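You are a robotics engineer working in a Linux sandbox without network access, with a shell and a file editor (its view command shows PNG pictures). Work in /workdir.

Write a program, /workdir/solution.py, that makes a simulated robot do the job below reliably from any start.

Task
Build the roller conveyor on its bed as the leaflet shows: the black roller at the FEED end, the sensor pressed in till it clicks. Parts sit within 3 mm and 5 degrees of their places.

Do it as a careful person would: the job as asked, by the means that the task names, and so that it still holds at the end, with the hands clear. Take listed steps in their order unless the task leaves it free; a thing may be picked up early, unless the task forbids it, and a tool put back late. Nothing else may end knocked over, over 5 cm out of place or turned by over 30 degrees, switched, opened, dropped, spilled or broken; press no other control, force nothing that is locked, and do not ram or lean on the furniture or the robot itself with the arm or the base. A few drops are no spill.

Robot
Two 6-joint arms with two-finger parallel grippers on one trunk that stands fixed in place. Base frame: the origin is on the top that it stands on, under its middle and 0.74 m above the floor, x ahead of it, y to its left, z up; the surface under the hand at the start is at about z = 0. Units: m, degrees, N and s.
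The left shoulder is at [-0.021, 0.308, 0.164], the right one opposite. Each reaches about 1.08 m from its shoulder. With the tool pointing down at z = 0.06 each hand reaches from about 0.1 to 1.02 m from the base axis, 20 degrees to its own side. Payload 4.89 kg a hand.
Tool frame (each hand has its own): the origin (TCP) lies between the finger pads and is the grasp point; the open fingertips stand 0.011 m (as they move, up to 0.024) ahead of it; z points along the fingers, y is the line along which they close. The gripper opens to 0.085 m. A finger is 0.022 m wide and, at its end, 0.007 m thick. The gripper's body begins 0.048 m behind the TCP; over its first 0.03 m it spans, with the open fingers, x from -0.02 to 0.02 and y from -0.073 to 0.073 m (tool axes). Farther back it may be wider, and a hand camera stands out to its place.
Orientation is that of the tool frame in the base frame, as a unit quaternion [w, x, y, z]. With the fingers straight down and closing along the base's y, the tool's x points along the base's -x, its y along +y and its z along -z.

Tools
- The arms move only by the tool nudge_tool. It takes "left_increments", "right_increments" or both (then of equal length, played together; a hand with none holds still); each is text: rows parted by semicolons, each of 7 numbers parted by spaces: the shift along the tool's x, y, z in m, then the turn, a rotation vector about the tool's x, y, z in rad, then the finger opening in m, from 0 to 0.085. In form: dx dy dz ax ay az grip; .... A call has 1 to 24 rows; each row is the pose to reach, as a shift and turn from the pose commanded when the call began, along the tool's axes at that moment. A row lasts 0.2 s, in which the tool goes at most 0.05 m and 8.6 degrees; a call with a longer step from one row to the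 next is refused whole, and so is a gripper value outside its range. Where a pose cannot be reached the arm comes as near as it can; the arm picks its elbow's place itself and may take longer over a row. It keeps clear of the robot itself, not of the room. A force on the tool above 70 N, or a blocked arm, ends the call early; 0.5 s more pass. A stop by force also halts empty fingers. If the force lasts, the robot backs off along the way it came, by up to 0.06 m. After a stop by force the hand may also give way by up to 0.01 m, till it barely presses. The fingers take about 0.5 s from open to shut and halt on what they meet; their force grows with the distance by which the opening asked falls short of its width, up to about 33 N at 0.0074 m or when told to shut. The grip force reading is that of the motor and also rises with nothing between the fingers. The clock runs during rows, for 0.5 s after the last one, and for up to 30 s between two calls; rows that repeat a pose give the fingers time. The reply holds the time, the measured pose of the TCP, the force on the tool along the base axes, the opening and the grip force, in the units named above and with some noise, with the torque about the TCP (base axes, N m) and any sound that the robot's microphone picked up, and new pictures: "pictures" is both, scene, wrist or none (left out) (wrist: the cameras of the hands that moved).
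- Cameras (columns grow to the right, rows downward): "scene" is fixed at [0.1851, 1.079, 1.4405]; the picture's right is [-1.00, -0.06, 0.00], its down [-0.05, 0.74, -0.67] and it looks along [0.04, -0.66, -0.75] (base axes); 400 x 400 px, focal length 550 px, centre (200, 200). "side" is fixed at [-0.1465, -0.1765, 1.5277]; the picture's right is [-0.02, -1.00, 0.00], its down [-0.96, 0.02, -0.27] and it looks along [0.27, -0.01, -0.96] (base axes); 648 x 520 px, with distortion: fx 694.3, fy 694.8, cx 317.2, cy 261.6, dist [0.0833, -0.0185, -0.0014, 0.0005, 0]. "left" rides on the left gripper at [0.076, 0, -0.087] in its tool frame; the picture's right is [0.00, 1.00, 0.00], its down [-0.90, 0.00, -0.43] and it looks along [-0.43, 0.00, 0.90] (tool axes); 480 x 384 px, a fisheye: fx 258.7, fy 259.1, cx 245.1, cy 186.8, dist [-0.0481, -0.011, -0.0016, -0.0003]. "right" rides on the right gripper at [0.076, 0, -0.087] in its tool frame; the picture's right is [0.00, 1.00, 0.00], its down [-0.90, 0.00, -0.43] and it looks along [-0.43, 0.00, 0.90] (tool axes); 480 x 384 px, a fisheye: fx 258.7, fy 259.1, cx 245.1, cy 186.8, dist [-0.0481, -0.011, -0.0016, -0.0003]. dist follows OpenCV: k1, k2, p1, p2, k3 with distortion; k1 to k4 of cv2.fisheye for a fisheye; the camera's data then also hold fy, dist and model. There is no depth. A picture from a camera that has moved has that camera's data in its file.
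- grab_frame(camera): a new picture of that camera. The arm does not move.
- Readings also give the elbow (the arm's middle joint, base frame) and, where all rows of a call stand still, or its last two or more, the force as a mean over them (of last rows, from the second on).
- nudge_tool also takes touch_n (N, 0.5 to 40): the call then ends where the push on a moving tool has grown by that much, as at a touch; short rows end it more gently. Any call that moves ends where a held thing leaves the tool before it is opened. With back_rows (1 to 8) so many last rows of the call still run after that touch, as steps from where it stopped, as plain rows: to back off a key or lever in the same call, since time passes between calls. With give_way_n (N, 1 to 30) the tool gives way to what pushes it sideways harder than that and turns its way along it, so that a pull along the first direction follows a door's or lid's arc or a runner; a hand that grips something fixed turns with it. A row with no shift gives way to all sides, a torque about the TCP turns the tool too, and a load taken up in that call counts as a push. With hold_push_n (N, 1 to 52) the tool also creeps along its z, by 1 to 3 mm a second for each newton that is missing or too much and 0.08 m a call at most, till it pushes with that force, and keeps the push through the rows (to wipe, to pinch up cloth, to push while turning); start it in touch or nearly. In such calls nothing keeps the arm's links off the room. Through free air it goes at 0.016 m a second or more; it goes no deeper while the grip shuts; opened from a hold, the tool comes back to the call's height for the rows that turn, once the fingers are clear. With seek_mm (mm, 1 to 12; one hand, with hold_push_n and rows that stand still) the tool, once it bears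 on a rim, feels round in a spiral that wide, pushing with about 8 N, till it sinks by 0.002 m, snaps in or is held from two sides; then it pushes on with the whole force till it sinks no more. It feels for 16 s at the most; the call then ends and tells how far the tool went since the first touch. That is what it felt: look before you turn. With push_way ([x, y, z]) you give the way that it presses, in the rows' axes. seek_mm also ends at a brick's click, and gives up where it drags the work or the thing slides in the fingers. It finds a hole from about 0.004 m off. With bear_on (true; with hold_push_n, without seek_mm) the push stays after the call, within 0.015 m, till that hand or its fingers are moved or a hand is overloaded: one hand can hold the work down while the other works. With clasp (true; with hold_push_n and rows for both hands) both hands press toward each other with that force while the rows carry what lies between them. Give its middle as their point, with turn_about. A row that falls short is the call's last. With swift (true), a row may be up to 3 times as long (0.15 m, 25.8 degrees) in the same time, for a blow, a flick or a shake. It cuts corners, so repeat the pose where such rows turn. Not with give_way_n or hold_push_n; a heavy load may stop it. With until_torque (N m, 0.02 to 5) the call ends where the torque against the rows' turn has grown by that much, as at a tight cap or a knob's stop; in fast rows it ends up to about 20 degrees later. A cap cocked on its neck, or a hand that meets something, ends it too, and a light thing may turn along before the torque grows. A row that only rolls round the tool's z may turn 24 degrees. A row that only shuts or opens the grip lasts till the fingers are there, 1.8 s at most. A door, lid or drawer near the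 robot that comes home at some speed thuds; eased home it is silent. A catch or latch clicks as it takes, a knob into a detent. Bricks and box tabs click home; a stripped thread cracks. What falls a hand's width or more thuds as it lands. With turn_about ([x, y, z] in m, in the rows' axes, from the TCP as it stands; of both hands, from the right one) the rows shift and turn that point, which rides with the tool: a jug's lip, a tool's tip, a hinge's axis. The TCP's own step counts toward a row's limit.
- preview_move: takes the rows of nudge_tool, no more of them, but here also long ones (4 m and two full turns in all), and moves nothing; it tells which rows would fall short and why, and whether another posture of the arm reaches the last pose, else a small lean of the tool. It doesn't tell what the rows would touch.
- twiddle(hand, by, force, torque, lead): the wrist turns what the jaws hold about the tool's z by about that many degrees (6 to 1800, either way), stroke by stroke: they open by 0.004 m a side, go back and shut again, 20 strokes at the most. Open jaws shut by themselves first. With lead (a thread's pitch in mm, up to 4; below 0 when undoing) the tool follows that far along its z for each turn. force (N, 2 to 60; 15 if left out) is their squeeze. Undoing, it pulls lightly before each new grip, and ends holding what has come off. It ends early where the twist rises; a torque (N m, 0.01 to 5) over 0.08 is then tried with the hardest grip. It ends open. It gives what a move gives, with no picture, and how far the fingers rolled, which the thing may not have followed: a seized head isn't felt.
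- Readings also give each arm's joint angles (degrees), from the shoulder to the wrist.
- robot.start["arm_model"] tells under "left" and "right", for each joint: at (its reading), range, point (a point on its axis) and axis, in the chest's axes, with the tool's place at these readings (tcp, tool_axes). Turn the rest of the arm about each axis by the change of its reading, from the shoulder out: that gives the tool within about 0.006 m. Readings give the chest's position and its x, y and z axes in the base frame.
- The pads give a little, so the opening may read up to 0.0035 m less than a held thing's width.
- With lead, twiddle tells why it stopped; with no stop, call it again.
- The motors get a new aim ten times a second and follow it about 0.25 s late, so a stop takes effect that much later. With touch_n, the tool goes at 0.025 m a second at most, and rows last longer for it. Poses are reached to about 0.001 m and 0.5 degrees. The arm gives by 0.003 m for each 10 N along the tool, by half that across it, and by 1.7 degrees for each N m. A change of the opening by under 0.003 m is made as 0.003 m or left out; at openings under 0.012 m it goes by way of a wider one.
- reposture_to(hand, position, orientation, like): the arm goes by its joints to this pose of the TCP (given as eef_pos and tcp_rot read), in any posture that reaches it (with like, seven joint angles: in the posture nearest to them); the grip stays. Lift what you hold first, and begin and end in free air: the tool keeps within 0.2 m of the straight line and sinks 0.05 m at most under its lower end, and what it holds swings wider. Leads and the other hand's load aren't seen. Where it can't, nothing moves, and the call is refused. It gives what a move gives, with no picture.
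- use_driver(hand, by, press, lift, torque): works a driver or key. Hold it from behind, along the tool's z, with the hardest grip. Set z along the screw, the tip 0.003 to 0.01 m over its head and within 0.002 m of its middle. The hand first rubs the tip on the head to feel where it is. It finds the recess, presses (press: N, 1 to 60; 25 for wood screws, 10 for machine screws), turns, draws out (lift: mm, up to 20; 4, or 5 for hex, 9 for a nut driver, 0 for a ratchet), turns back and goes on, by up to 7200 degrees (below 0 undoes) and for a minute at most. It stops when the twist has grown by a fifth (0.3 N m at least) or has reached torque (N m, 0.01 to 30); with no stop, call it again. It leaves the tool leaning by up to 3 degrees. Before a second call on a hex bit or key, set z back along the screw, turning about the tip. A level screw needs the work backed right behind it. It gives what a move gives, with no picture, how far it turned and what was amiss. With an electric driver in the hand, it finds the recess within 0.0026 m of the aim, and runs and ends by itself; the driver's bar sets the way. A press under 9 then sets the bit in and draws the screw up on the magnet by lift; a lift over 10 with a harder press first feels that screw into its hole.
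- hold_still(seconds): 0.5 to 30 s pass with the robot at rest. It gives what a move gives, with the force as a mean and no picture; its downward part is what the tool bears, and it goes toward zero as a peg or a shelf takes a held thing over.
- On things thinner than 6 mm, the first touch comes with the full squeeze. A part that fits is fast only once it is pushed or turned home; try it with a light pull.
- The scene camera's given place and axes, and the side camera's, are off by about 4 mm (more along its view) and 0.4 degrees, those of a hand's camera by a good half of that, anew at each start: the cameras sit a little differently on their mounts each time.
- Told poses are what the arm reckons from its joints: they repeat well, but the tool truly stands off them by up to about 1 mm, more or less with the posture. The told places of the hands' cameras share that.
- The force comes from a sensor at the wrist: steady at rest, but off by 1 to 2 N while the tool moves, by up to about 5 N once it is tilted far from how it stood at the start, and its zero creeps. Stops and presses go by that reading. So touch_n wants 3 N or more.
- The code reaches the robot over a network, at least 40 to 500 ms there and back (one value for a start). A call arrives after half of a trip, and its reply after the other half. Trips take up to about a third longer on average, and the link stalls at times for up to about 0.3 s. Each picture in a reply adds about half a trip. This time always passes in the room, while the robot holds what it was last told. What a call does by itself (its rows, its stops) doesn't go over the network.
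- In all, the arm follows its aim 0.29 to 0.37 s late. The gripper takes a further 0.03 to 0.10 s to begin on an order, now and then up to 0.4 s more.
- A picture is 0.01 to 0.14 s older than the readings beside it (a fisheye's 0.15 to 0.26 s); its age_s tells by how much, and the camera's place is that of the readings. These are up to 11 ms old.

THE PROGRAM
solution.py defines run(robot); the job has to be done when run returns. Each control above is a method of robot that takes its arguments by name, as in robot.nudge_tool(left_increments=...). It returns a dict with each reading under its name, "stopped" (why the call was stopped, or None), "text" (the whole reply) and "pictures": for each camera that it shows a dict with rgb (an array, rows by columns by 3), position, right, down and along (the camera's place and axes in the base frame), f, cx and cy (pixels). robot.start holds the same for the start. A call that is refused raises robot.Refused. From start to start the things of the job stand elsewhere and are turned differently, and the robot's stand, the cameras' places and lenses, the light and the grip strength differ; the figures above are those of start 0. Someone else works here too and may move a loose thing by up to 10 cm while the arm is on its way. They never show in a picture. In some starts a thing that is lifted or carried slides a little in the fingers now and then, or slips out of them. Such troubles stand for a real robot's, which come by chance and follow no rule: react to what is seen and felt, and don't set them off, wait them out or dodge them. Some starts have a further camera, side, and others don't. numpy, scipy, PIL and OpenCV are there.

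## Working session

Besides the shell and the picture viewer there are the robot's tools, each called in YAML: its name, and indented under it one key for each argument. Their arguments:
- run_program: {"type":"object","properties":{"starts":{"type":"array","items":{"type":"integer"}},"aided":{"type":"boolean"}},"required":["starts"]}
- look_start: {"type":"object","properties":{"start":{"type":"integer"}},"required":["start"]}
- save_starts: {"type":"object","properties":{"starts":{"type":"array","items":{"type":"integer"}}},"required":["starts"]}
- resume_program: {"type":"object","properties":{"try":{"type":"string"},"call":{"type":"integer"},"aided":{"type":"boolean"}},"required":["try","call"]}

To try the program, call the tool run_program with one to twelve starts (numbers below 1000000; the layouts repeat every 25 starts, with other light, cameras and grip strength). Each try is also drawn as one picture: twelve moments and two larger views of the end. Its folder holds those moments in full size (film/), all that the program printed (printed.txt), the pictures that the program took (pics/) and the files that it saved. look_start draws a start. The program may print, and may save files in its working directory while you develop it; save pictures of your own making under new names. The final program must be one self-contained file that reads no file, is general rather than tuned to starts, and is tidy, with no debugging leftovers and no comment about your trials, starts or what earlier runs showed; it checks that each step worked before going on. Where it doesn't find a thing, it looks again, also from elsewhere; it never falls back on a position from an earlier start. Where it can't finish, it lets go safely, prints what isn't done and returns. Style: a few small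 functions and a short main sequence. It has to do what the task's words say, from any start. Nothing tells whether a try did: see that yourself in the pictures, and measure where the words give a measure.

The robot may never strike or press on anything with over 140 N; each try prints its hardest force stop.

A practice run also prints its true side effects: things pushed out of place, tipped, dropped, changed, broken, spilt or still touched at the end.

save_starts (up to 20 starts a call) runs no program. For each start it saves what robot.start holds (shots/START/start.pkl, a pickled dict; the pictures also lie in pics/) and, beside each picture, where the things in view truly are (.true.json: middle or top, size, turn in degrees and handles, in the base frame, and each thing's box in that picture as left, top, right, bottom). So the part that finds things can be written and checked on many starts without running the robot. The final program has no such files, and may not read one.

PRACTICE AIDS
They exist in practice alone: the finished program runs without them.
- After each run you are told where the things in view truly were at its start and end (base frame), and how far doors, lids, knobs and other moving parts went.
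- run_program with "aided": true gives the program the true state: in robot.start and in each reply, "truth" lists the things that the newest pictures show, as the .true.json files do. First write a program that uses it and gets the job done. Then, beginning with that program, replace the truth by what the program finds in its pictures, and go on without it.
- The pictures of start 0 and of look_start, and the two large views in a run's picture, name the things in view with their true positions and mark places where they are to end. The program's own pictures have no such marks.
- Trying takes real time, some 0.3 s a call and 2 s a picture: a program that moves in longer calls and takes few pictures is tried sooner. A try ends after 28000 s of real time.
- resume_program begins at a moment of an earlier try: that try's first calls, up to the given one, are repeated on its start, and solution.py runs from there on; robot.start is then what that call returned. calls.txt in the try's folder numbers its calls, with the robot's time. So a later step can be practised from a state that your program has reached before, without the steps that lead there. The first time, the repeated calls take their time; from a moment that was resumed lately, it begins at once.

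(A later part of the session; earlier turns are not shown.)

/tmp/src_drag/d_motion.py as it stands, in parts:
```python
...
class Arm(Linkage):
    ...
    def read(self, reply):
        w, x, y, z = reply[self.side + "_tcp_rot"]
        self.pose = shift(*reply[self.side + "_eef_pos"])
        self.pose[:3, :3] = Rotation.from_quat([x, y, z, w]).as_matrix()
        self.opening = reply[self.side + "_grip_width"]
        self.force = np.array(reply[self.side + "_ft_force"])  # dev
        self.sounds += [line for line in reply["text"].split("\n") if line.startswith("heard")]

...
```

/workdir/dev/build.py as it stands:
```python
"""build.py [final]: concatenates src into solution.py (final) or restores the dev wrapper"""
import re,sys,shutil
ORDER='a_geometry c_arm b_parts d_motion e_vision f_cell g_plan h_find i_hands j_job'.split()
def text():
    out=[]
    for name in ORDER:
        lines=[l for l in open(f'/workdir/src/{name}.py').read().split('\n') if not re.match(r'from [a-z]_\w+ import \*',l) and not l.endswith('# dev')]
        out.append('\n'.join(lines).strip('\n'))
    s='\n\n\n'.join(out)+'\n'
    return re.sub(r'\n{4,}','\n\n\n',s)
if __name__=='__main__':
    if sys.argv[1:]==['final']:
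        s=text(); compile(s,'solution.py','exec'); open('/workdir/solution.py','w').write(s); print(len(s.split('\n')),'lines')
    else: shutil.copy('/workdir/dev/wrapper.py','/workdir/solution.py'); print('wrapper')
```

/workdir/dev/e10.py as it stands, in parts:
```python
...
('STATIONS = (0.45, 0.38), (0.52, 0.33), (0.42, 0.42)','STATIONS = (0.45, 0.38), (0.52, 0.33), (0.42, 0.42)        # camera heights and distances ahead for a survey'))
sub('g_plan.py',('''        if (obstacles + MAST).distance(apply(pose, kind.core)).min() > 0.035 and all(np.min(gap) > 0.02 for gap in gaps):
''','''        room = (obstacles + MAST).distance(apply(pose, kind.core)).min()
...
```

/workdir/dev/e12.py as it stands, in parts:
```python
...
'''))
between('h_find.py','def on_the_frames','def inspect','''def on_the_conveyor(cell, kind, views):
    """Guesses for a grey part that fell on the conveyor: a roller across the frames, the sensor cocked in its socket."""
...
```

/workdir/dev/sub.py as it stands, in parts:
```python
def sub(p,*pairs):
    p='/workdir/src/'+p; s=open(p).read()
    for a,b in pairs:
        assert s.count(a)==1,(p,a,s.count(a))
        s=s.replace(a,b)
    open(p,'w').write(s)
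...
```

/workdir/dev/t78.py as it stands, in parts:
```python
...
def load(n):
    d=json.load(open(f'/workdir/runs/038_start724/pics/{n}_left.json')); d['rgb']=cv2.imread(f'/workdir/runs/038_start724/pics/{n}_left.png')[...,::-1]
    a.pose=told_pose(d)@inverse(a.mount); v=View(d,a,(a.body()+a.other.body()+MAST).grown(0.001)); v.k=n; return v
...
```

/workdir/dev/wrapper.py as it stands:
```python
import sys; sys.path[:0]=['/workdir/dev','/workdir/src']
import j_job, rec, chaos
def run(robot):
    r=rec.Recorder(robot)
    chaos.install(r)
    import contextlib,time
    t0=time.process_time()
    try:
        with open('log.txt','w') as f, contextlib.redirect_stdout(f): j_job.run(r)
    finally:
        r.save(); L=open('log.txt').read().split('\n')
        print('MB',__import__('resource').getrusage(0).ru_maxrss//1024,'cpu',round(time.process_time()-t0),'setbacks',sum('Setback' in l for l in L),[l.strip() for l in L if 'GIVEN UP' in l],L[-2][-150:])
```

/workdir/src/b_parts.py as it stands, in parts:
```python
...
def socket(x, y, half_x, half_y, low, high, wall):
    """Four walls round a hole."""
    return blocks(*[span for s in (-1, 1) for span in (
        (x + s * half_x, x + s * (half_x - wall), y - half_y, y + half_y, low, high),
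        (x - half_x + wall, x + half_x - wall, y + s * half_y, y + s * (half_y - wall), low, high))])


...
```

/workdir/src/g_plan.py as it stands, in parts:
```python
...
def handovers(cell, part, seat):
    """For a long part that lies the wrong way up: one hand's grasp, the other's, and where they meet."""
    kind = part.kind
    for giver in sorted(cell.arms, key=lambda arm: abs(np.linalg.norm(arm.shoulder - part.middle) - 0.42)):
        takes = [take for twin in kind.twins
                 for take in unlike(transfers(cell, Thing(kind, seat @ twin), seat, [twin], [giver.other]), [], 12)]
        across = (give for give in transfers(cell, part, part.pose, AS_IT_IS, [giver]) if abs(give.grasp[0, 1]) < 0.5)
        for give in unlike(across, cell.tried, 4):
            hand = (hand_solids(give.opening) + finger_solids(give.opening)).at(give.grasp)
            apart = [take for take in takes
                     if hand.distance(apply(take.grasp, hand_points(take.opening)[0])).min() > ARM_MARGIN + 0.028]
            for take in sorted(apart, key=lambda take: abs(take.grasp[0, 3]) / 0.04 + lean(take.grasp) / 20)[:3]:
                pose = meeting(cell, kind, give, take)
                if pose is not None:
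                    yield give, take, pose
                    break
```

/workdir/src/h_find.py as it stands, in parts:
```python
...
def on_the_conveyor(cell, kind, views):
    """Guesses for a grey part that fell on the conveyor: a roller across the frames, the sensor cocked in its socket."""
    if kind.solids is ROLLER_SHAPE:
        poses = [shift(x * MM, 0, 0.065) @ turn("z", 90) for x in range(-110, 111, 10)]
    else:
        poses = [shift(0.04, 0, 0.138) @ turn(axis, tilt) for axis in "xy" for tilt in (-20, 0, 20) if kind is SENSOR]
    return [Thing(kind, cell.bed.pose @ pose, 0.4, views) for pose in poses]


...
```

```bash
cd /workdir && python dev/build.py; python - <<'EOF'
import re
L=[re.sub(r' *#(\d+)',r' #\1',l.rstrip()) for l in open('/workdir/runs/046_start818/log.txt')]
print([re.search(r'bed \[([^\]]*)\]',l).group(1).replace(' ','') for l in L if 'bed [' in l][:6])
print('\n'.join(x[:140] for x in L[1:48] if 'lookalikes' not in x and 'hover' not in x))
EOF
```

```text
wrapper
['0.3,-0.0,0.0,-0.0,-0.0,-0.1', '-0.1,0.0,0.0,-0.0,0.0,0.0', '-0.4,0.6,0.0,0.0,0.0,0.5', '0.2,0.2,0.1,0.0,0.0,0.1', '0.4,0.7,-0.1,-0.0,0.0,0.1', '0.3,-0.0,-0.0,-0.0,0.0,0.0']
side frame
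 #58 #61    look side frame [ 0.357 -0.25   0.043] 0.19 2 [([0.358, -0.25, 0.042], 0.78)]
  right lean 1 0.032 0.032 0.3 [-0.     0.     0.047]
    confirm side frame support 0.96 share 0.99
    grip 0.0099 [-0.1, 0.0, -0.3, -0.5, -0.2, 0.0] [0.5 0.  0.5]
 #70    in hand [-0.0, 0.0, -0.1, 0.0, 0.2, -0.1] support 0.99 evidence 333 views 1
    CHAOS drop side frame [0.35  0.099 0.107]
Setback: the side frame slipped out of the fingers.
 #80    TRUTH side frame [0.367, 0.06, 0.043] -90.0 0
    TRUTH side frame [0.412, -0.25, 0.039] -90.0 0
 #83    look side frame [0.35  0.099 0.043] 0.19 2 [([0.366, 0.06, 0.045], 0.87)]
  right lean 1 0.032 0.032 0.3 [-0.     0.     0.047]
    confirm side frame support 0.78 share 0.99
    grip 0.0099 [0.2, -0.2, -0.2, -0.1, -0.3, 0.3] [ 0.1 -0.5  0.5]
 #94    in hand [0.9, 0.0, -2.7, 0.0, -0.0, 0.1] support 0.91 evidence 291 views 1
 #97    in hand [0.2, 0.0, 0.2, 0.1, 0.3, -0.0] support 0.95 evidence 306 views 1
    bed [0.3, -0.0, 0.0, -0.0, -0.0, -0.1] 0.80
    lowered [0.3 0.4 1.5] [ 0.5  0.  -0.1]
 #104    TRUTH side frame [0.35, 0.1, 0.043] -90.0 0
    bed [-0.1, 0.0, 0.0, -0.0, 0.0, 0.0] 0.77
    placed side frame [0.5, -0.4, 0.7, -0.0, -0.1, 0.1] 1.1 support 0.95
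  STEP DONE side frame calls 49 drops 1
side frame
 #107 #110    look side frame [ 0.411 -0.251  0.042] 0.19 2 [([0.411, -0.251, 0.041], 0.85)]
  right lean 0 0.032 0.032 0.3 [-0.     0.     0.037]
    confirm side frame support 0.91 share 0.99
    grip 0.0099 [-0.9, 0.1, 0.1, 0.2, 0.0, -0.0] [ 0.7 -0.3  0.8]
 #119    in hand [-0.2, -0.1, -0.7, 0.0, 0.3, 0.1] support 0.90 evidence 304 views 1
    CHAOS drop side frame [0.314 0.052 0.143]
Setback: the side frame slipped out of the fingers.
 #129    TRUTH side frame [0.32, -0.001, 0.027] -60.0 69
 #132    look side frame [0.314 0.052 0.055] 0.19 2 [([0.317, -0.003, 0.028], 0.8)]
 #137 #140    look side frame [ 0.317 -0.003  0.028] 0.19 2 [([0.318, -0.003, 0.028], 0.83)]
  handover [ 0.36 -0.2   0.11] [-0.04   0.     0.055]
  right lean 20 0.058 0.058 0.3 [0.06  0.02  0.032]
    confirm side frame support 0.75 share 0.95
    grip 0.0358 [0.8, 0.1, 0.2, 0.0, -0.0, 0.1] [0.1 0.7 0.9]
 #149    in hand [0.4, 0.0, -1.0, -0.0, -0.4, -0.1] support 0.74 evidence 288 views 1
 #152    in hand [-0.4, 0.0, 1.1, -0.0, -0.1, 0.0] support 0.77 evidence 306 views 1
```

```bash
cd /workdir; python - <<'EOF'
import json
c=json.load(open('/workdir/dev/chaos.json')); c.update(seed=32,max=2,budget=300,p={'*':0.75,'silver roller':0.05,'black roller':0.2,'side frame':0.4,'guide rail':0.5}); json.dump(c,open('/workdir/dev/chaos.json','w'))
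EOF
```

```text
(no output)
```

run_program:
  starts: [819,820,821,822,823]
  aided: true

```text
start 819: the program ran to its end; ended at 1943 s after 854 calls; force stops 0; side effects: none; picture: runs/048_start819/film.png
truly, at the start (base frame, m): side frame middle [0.338, -0.222, 0.039], turned -92.0 degrees; guide rail middle [0.026, -0.216, 0.008], turned 122.0 degrees; side frame middle [0.392, -0.224, 0.039], turned -92.0 degrees; guide rail middle [0.188, -0.202, 0.008], turned -115.0 degrees; drive roller middle [0.23, 0.391, 0.018], turned -88.0 degrees; roller middle [0.232, 0.351, 0.018], turned -88.0 degrees; roller middle [0.233, 0.311, 0.018], turned -88.0 degrees; roller middle [0.181, 0.61, 0.012], turned -134.0 degrees; roller middle [0.227, 0.471, 0.018], turned -88.0 degrees; roller middle [0.229, 0.431, 0.018], turned -88.0 degrees; sensor arch middle [0.41, 0.581, 0.062], turned -62.0 degrees; end stop middle [0.391, 0.206, 0.044], turned 1.0 degrees; counting sensor middle [0.345, 0.307, 0.012], turned -127.0 degrees; leaflet middle [0.566, -0.012, 0.133], turned -94.0 degrees; slotted block middle [0.391, 0.206, 0.009], turned 1.0 degrees; conveyor bed middle [0.26, 0.1, 0.012], turned -90.0 degrees
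truly, at the end (base frame, m): side frame middle [0.22, 0.1, 0.043], turned -90.0 degrees; guide rail middle [0.3, 0.099, 0.07], turned 90.0 degrees; side frame middle [0.3, 0.1, 0.043], turned -90.0 degrees; guide rail middle [0.22, 0.101, 0.07], turned -90.0 degrees; drive roller middle [0.26, 0.2, 0.051], turned -90.0 degrees; roller middle [0.261, 0.12, 0.051], turned 89.0 degrees; roller middle [0.261, 0.16, 0.051], turned -91.0 degrees; roller middle [0.26, 0.0, 0.051], turned 89.0 degrees; roller middle [0.26, 0.04, 0.051], turned -91.0 degrees; roller middle [0.261, 0.08, 0.051], turned 89.0 degrees; sensor arch middle [0.26, 0.06, 0.07], turned -90.0 degrees; end stop middle [0.26, -0.046, 0.048], turned 90.0 degrees; counting sensor middle [0.26, 0.06, 0.135], turned -90.0 degrees; arch stand middle [0.372, 0.502, 0.009], turned -15.0 degrees
MB 485 cpu 336 setbacks 14 [] The conveyor is built; the sensor has clicked.

start 820: the program ran to its end; ended at 1454 s after 752 calls; force stops 0; side effects: none; picture: runs/048_start820/film.png
truly, at the start (base frame, m): side frame middle [0.341, -0.287, 0.039], turned -93.0 degrees; guide rail middle [0.118, 0.015, 0.008], turned -83.0 degrees; side frame middle [0.395, -0.29, 0.039], turned -93.0 degrees; guide rail middle [0.215, -0.338, 0.008], turned -55.0 degrees; drive roller middle [0.266, 0.344, 0.018], turned -89.0 degrees; roller middle [0.266, 0.304, 0.018], turned -89.0 degrees; roller middle [0.267, 0.264, 0.018], turned -89.0 degrees; roller middle [0.33, 0.577, 0.012], turned -58.0 degrees; roller middle [0.265, 0.424, 0.018], turned -89.0 degrees; roller middle [0.265, 0.384, 0.018], turned -89.0 degrees; sensor arch middle [0.496, 0.461, 0.062], turned -9.0 degrees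; end stop middle [0.471, 0.049, 0.044], turned 32.0 degrees; counting sensor middle [0.419, 0.267, 0.012], turned 37.0 degrees; arch stand middle [0.456, 0.406, 0.009], turned -14.0 degrees; leaflet middle [0.634, 0.136, 0.133], turned -91.0 degrees; slotted block middle [0.471, 0.049, 0.009], turned 32.0 degrees
truly, at the end (base frame, m): side frame middle [0.27, 0.051, 0.043], turned -90.0 degrees; guide rail middle [0.35, 0.051, 0.07], turned -90.0 degrees; side frame middle [0.35, 0.051, 0.043], turned -90.0 degrees; guide rail middle [0.27, 0.051, 0.07], turned -90.0 degrees; drive roller middle [0.309, 0.151, 0.051], turned 90.0 degrees; roller middle [0.311, 0.031, 0.051], turned 90.0 degrees; roller middle [0.311, 0.111, 0.051], turned -90.0 degrees; roller middle [0.309, -0.05, 0.051], turned -90.0 degrees; roller middle [0.311, 0.071, 0.051], turned 90.0 degrees; roller middle [0.311, -0.009, 0.051], turned 90.0 degrees; sensor arch middle [0.31, 0.01, 0.07], turned -90.0 degrees; end stop middle [0.31, -0.096, 0.048], turned 90.0 degrees; counting sensor middle [0.31, 0.01, 0.135], turned -89.0 degrees; arch stand middle [0.456, 0.406, 0.009], turned -14.0 degrees; frame rack middle [0.368, -0.289, 0.009], turned -93.0 degrees
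MB 467 cpu 217 setbacks 9 [] The conveyor is built; the sensor has clicked.

start 821: the program ran to its end; ended at 1086 s after 595 calls; force stops 0; side effects: none; picture: runs/048_start821/film.png
truly, at the start (base frame, m): side frame middle [0.354, -0.267, 0.039], turned -90.0 degrees; guide rail middle [-0.018, -0.178, 0.008], turned -63.0 degrees; side frame middle [0.408, -0.267, 0.039], turned -90.0 degrees; guide rail middle [0.094, -0.213, 0.008], turned 81.0 degrees; drive roller middle [0.216, 0.357, 0.018], turned -92.0 degrees; roller middle [0.215, 0.317, 0.018], turned -92.0 degrees; roller middle [0.214, 0.277, 0.018], turned -92.0 degrees; roller middle [0.073, 0.558, 0.012], turned -133.0 degrees; roller middle [0.219, 0.437, 0.018], turned -92.0 degrees; roller middle [0.218, 0.397, 0.018], turned -92.0 degrees; sensor arch middle [0.427, 0.365, 0.058], turned -28.0 degrees; end stop middle [0.413, 0.119, 0.044], turned -10.0 degrees; counting sensor middle [0.409, 0.213, 0.012], turned 47.0 degrees; leaflet middle [0.559, 0.004, 0.133], turned -89.0 degrees; slotted block middle [0.413, 0.119, 0.009], turned -10.0 degrees; conveyor bed middle [0.26, 0.05, 0.012], turned -90.0 degrees
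truly, at the end (base frame, m): side frame middle [0.22, 0.05, 0.043], turned -90.0 degrees; guide rail middle [0.22, 0.051, 0.07], turned 90.0 degrees; side frame middle [0.3, 0.05, 0.043], turned -90.0 degrees; guide rail middle [0.3, 0.049, 0.07], turned 90.0 degrees; drive roller middle [0.26, 0.15, 0.051], turned 89.0 degrees; roller middle [0.26, 0.07, 0.051], turned -90.0 degrees; roller middle [0.26, 0.11, 0.051], turned -91.0 degrees; roller middle [0.26, -0.05, 0.051], turned -90.0 degrees; roller middle [0.26, 0.03, 0.051], turned -91.0 degrees; roller middle [0.259, -0.01, 0.051], turned 90.0 degrees; sensor arch middle [0.26, 0.01, 0.07], turned -90.0 degrees; end stop middle [0.26, -0.096, 0.048], turned -90.0 degrees; counting sensor middle [0.26, 0.01, 0.135], turned -90.0 degrees; arch stand middle [0.403, 0.414, 0.009], turned 20.0 degrees; frame rack middle [0.381, -0.267, 0.009], turned -90.0 degrees
MB 431 cpu 169 setbacks 6 [] The conveyor is built; the sensor has clicked.

start 822: the program ran to its end; ended at 1716 s after 791 calls; force stops 0; side effects: none; picture: runs/048_start822/film.png
truly, at the start (base frame, m): side frame middle [0.402, -0.296, 0.039], turned -102.0 degrees; guide rail middle [0.135, -0.2, 0.008], turned -90.0 degrees; side frame middle [0.455, -0.307, 0.039], turned -102.0 degrees; guide rail middle [0.229, -0.251, 0.008], turned -65.0 degrees; drive roller middle [0.242, 0.345, 0.018], turned -86.0 degrees; roller middle [0.245, 0.305, 0.018], turned -86.0 degrees; roller middle [0.248, 0.265, 0.018], turned -86.0 degrees; roller middle [0.235, 0.592, 0.012], turned -87.0 degrees; roller middle [0.237, 0.425, 0.018], turned -86.0 degrees; roller middle [0.24, 0.385, 0.018], turned -86.0 degrees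; sensor arch middle [0.551, 0.373, 0.058], turned -159.0 degrees; end stop middle [0.463, 0.101, 0.044], turned -17.0 degrees; counting sensor middle [0.427, 0.226, 0.012], turned 26.0 degrees; leaflet middle [0.624, 0.02, 0.133], turned -92.0 degrees; arch stand middle [0.41, 0.415, 0.009], turned 0.0 degrees; slotted block middle [0.463, 0.101, 0.009], turned -17.0 degrees
truly, at the end (base frame, m): side frame middle [0.35, 0.05, 0.043], turned 90.0 degrees; guide rail middle [0.27, 0.05, 0.07], turned -90.0 degrees; side frame middle [0.27, 0.05, 0.043], turned -90.0 degrees; guide rail middle [0.35, 0.05, 0.07], turned -90.0 degrees; drive roller middle [0.31, 0.15, 0.051], turned 90.0 degrees; roller middle [0.31, 0.031, 0.051], turned -90.0 degrees; roller middle [0.31, 0.11, 0.051], turned -90.0 degrees; roller middle [0.311, -0.05, 0.051], turned -90.0 degrees; roller middle [0.311, -0.009, 0.051], turned 90.0 degrees; roller middle [0.31, 0.071, 0.051], turned -90.0 degrees; sensor arch middle [0.31, 0.01, 0.07], turned -90.0 degrees; end stop middle [0.31, -0.096, 0.048], turned 90.0 degrees; counting sensor middle [0.31, 0.01, 0.135], turned -180.0 degrees; arch stand middle [0.41, 0.415, 0.009], turned 0.0 degrees; frame rack middle [0.429, -0.302, 0.009], turned -102.0 degrees
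MB 471 cpu 258 setbacks 11 [] The conveyor is built; the sensor has clicked.

start 823: the program ran to its end; ended at 1405 s after 719 calls; force stops 0; side effects: none; picture: runs/048_start823/film.png
truly, at the start (base frame, m): side frame middle [0.424, -0.497, 0.039], turned -94.0 degrees; guide rail middle [0.221, -0.542, 0.008], turned 180.0 degrees; side frame middle [0.478, -0.501, 0.039], turned -94.0 degrees; guide rail middle [0.079, -0.172, 0.008], turned 126.0 degrees; drive roller middle [0.243, 0.157, 0.018], turned -99.0 degrees; roller middle [0.236, 0.117, 0.018], turned -99.0 degrees; roller middle [0.23, 0.078, 0.018], turned -99.0 degrees; roller middle [0.262, 0.275, 0.018], turned -99.0 degrees; roller middle [0.256, 0.236, 0.018], turned -99.0 degrees; roller middle [0.249, 0.196, 0.018], turned -99.0 degrees; sensor arch middle [0.387, 0.314, 0.058], turned -23.0 degrees; end stop middle [0.446, -0.053, 0.044], turned 4.0 degrees; counting sensor middle [0.46, 0.035, 0.012], turned 118.0 degrees; frame rack middle [0.451, -0.499, 0.009], turned -94.0 degrees; leaflet middle [0.629, -0.189, 0.133], turned -89.0 degrees; slotted block middle [0.446, -0.053, 0.009], turned 4.0 degrees
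truly, at the end (base frame, m): side frame middle [0.27, -0.15, 0.043], turned 90.0 degrees; guide rail middle [0.35, -0.149, 0.07], turned -90.0 degrees; side frame middle [0.35, -0.149, 0.043], turned 90.0 degrees; guide rail middle [0.27, -0.151, 0.07], turned 90.0 degrees; drive roller middle [0.309, -0.05, 0.051], turned -89.0 degrees; roller middle [0.31, -0.249, 0.051], turned -89.0 degrees; roller middle [0.311, -0.209, 0.051], turned -89.0 degrees; roller middle [0.311, -0.09, 0.051], turned -89.0 degrees; roller middle [0.31, -0.129, 0.051], turned -89.0 degrees; roller middle [0.311, -0.17, 0.051], turned -89.0 degrees; sensor arch middle [0.31, -0.19, 0.07], turned -90.0 degrees; end stop middle [0.31, -0.296, 0.048], turned -89.0 degrees; counting sensor middle [0.31, -0.19, 0.135], turned 91.0 degrees; frame rack middle [0.451, -0.499, 0.009], turned -94.0 degrees; leaflet middle [0.629, -0.189, 0.133], turned -89.0 degrees
MB 460 cpu 902 setbacks 10 [] The conveyor is built; the sensor has clicked.
```

```bash
cd /workdir; grep -h -E "leant|struck|blocked \(" runs/04[678]*/log.txt | head; for s in 819 820 821 822 823; do echo == $s; grep -E "Setback|STEP" runs/048_start$s/log.txt | sed 's/ *#[0-9]*//g' | grep -v -E "slipped|drops 0" | sed 's/Setback: the //; s/  STEP DONE//' | tr '\n' '|' | cut -c1-520; echo; done
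```

```text
== 819
 side frame calls 58 drops 1| black roller calls 58 drops 1| guide rail calls 75 drops 1|guide rail is no longer where it was seen.| guide rail calls 152 drops 2|fingers did not get hold of the end stop.|fingers did not get hold of the end stop.|end stop had to be set aside first.| end stop calls 157 drops 2| sensor arch calls 60 drops 1| sensor calls 61 drops 1|

== 820
 side frame calls 104 drops 2| guide rail calls 87 drops 2| guide rail calls 102 drops 2| sensor calls 65 drops 1|

== 821
fingers did not get hold of the guide rail.| guide rail calls 95 drops 2| sensor arch calls 80 drops 2| sensor calls 57 drops 1|

== 822
 side frame calls 93 drops 2| silver roller calls 64 drops 1|end stop had to be set aside first.| end stop calls 122 drops 2| sensor arch calls 79 drops 2|sensor had to be set aside first.| sensor calls 126 drops 2|

== 823
 side frame calls 53 drops 1| guide rail calls 77 drops 1| guide rail calls 63 drops 1|end stop had to be set aside first.|end stop had to be set aside first.| end stop calls 136 drops 2| sensor arch calls 62 drops 1|
```

```bash
cd /workdir && for r in 048_start819 047_start817; do sed 's/ *#[0-9]*//g' runs/$r/log.txt | grep -B7 "did not get hold of the end stop" | grep -v -E "hover|lookalikes" | cut -c1-130; done; python - <<'EOF'
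import pickle
c=pickle.load(open('/workdir/runs/048_start823/rec.pkl','rb'))[1]
t=[(i,x[2]['time_s']) for i,x in enumerate(c) if not isinstance(x[2],str) and 'time_s' in x[2]]
print([(b[0],round(b[1]-a[1])) for a,b in zip(t,t[1:]) if b[1]-a[1]>29])
EOF
```

```text
    look end stop [ 0.375 -0.071  0.01 ] 0.13 2 [([0.374, -0.07, 0.01], 0.97)]
  left lean 25 0.078 0.078 0.3 [-0.014  0.     0.066]
    confirm end stop support 1.00 share 1.00
    touched [0.2, 0.3, -6.2, 0.3, 0.1, -0.3] [-0.4 -0.3  1.3] 0.004
    grip 0.0784 [0.3, -0.2, -12.7, 0.2, 0.2, -0.2] [ 0.8 -0.7 -0.6]
Setback: the fingers did not get hold of the end stop.
    look end stop [ 0.374 -0.07   0.01 ] 0.13 2 [([0.374, -0.07, 0.011], 0.91)]
  left lean 40 0.0605 0.078 0.3 [-0.011  0.     0.069]
    confirm end stop support 0.94 share 1.00
    touched [0.1, -0.6, -8.9, -0.1, 0.2, 0.1] [ 0.6 -0.9 -0.2] 0.004
    grip 0.0605 [-0.2, 0.2, -10.2, -0.0, 0.2, 0.1] [ 0.3 -1.1 -0.7]
Setback: the fingers did not get hold of the end stop.
    route: none [0.04 0.04] [0.0090359  0.01451954] [-59.  64.  33.  29.   7.  12.] [-61.  52.  54.  57. -25. 165.]
    route: none [0.03717015 0.02737261] [0.01128929 0.01451954] [ -64.   35.   89.    7.   13. -117.] [-62.  63.  39.  73. -27.  -
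  set aside end stop [ 0.29 -0.32  0.03] 0.0
  right lean 2 0.085 0.085 0.3 [0.    0.011 0.036]
    confirm end stop support 0.51 share 0.80
    grip 0.0561 [0.1, 0.5, -0.9, -0.4, -0.2, -0.1] [-0.6  0.1  2.8]
Setback: the fingers did not get hold of the end stop.
[(153, 32), (504, 32), (531, 32), (555, 32)]
```

```bash
cd /workdir && python dev/build.py final && awk 'length>120{print FILENAME": "FNR": "length}' solution.py; grep -n -E "dev|log\(|show\(" solution.py; python -m pyflakes solution.py 2>&1 | head; python - <<'EOF'
import ast,re,collections
s=open('/workdir/solution.py').read(); t=ast.parse(s)
names=[n.name for n in ast.walk(t) if isinstance(n,(ast.FunctionDef,ast.ClassDef))]+[x.id for n in t.body if isinstance(n,ast.Assign) for tt in n.targets for x in ast.walk(tt) if isinstance(x,ast.Name)]
print('unused',[n for n in names if len(re.findall(r'\b'+n+r'\b',s))<2])
print('longest',sorted([(n.end_lineno-n.lineno+1,n.name) for n in ast.walk(t) if isinstance(n,ast.FunctionDef)])[-6:])
EOF
```

```text
2060 lines
solution.py: 1544: 121
855:            "silver": grey * ramp(np.log(value + 0.01), -1.0, 0.7),
856:            "white": grey * ramp(np.log(value + 0.01), -0.4, 0.5),
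857:            "ink": ramp(np.log(image.min(2) + 0.01), 0, -1.4)}[colour]
1058:    return any(np.log(patch + 10).std(axis=(0, 1)).max() < 0.06 for patch in patches)
python3.13: No module named pyflakes
unused ['__add__', '__iter__']
longest [(23, 'explore'), (24, 'grip'), (25, 'transfers'), (27, 'find'), (27, 'forward'), (34, 'fit_edges')]
```

```bash
cd /workdir && python - <<'EOF'
import sys; sys.path.insert(0,'/workdir/dev')
from sub import *
sub('h_find.py',('"""Guesses for a grey part that fell on the conveyor: a roller across the frames, the sensor cocked in its socket."""','"""Guesses for a grey part that fell on the conveyor: a roller across the frames, the sensor askew on the arch."""'))
sub('g_plan.py',('''    """For a long part that lies the wrong way up: one hand's grasp, the other's, and where they meet."""''','''    """For a long part that lies the wrong way up: one hand's grasp across it, the other's, and where they meet."""'''))
EOF
python dev/build.py final && awk 'length>120{print FILENAME": "FNR": "length}' solution.py; cp solution.py /tmp/solution_049.py; cp -r src /tmp/src_049; sed -n '/^def best_along/,/^def on_the_conveyor/p;/^def put_down/,/^def is_at/p' solution.py
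```

```text
2060 lines
def best_along(part, screens):
    """The best fit among small shifts along a part, which its long edges cannot tell apart."""
    way = part.pose[:3, 0] * [1, 1, not part.flat] * MM
    starts = (Thing(part.kind, shift(*way * count) @ part.pose, flat=part.flat) for count in range(-12, 13, 2))
    return max((refit(start, part.views, screens, reaches=(3, 2, 1.5, 1.5)) for start in starts),
               key=lambda fit: fit.support)


def best_lookalike(part, screens):
    """Of the poses that look much like a part's, turned or shifted along it, the one its pictures bear out best."""
    kind, views = part.kind, part.views
    starts = [Thing(kind, part.pose @ other) for other in kind.lookalikes]
    if kind in ON_BARE_TABLE and part.lowest < 0.008:
        starts += [laid_flat(start) for start in [part, *starts]]
    fits = [part] + [refit(start, views, screens, spread=(0.005, 0.005, 0.003, 0.04, 0.04, 0.3),
                           reaches=(10, 8, 6, 4, 3, 2, 1.5, 1.5)) for start in starts]
    fits = [best_along(fit, screens) for fit in fits]
    most = max(abs(fit.evidence) for fit in fits) + 30
    best = max(fits, key=lambda fit: fit.support + 0.28 * fit.flat + 0.4 * fit.evidence / most)
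    return best


def on_the_conveyor(cell, kind, views):
def put_down(cell, arm, places):
    """Sets the load down at the first of some places in reach, each a tool pose over a floor height, or else here."""
    kind = arm.load.kind

    def goal(tool, floor):
        return shift(z=floor - Thing(kind, tool @ arm.load.pose).lowest) @ tool

    place = next((place for place in places if hover(cell, arm, goal(*place))), None)
    if place:
        lower(arm, goal(*place))
    else:
        below = (shift(z=-0.005 * count) @ arm.pose for count in itertools.count(1))
        lowest = [arm.pose, *itertools.takewhile(lambda tool: has_room(cell, arm, tool), below)][-1]
        arm.glide(lowest, stride=0.004, touch_n=6)
    cell.fallen.add(kind)
    cell.loose.insert(0, Thing(kind, arm.pose @ arm.load.pose))
    let_go(arm, arm.held + 0.012)


def is_at(cell, part, views):
```

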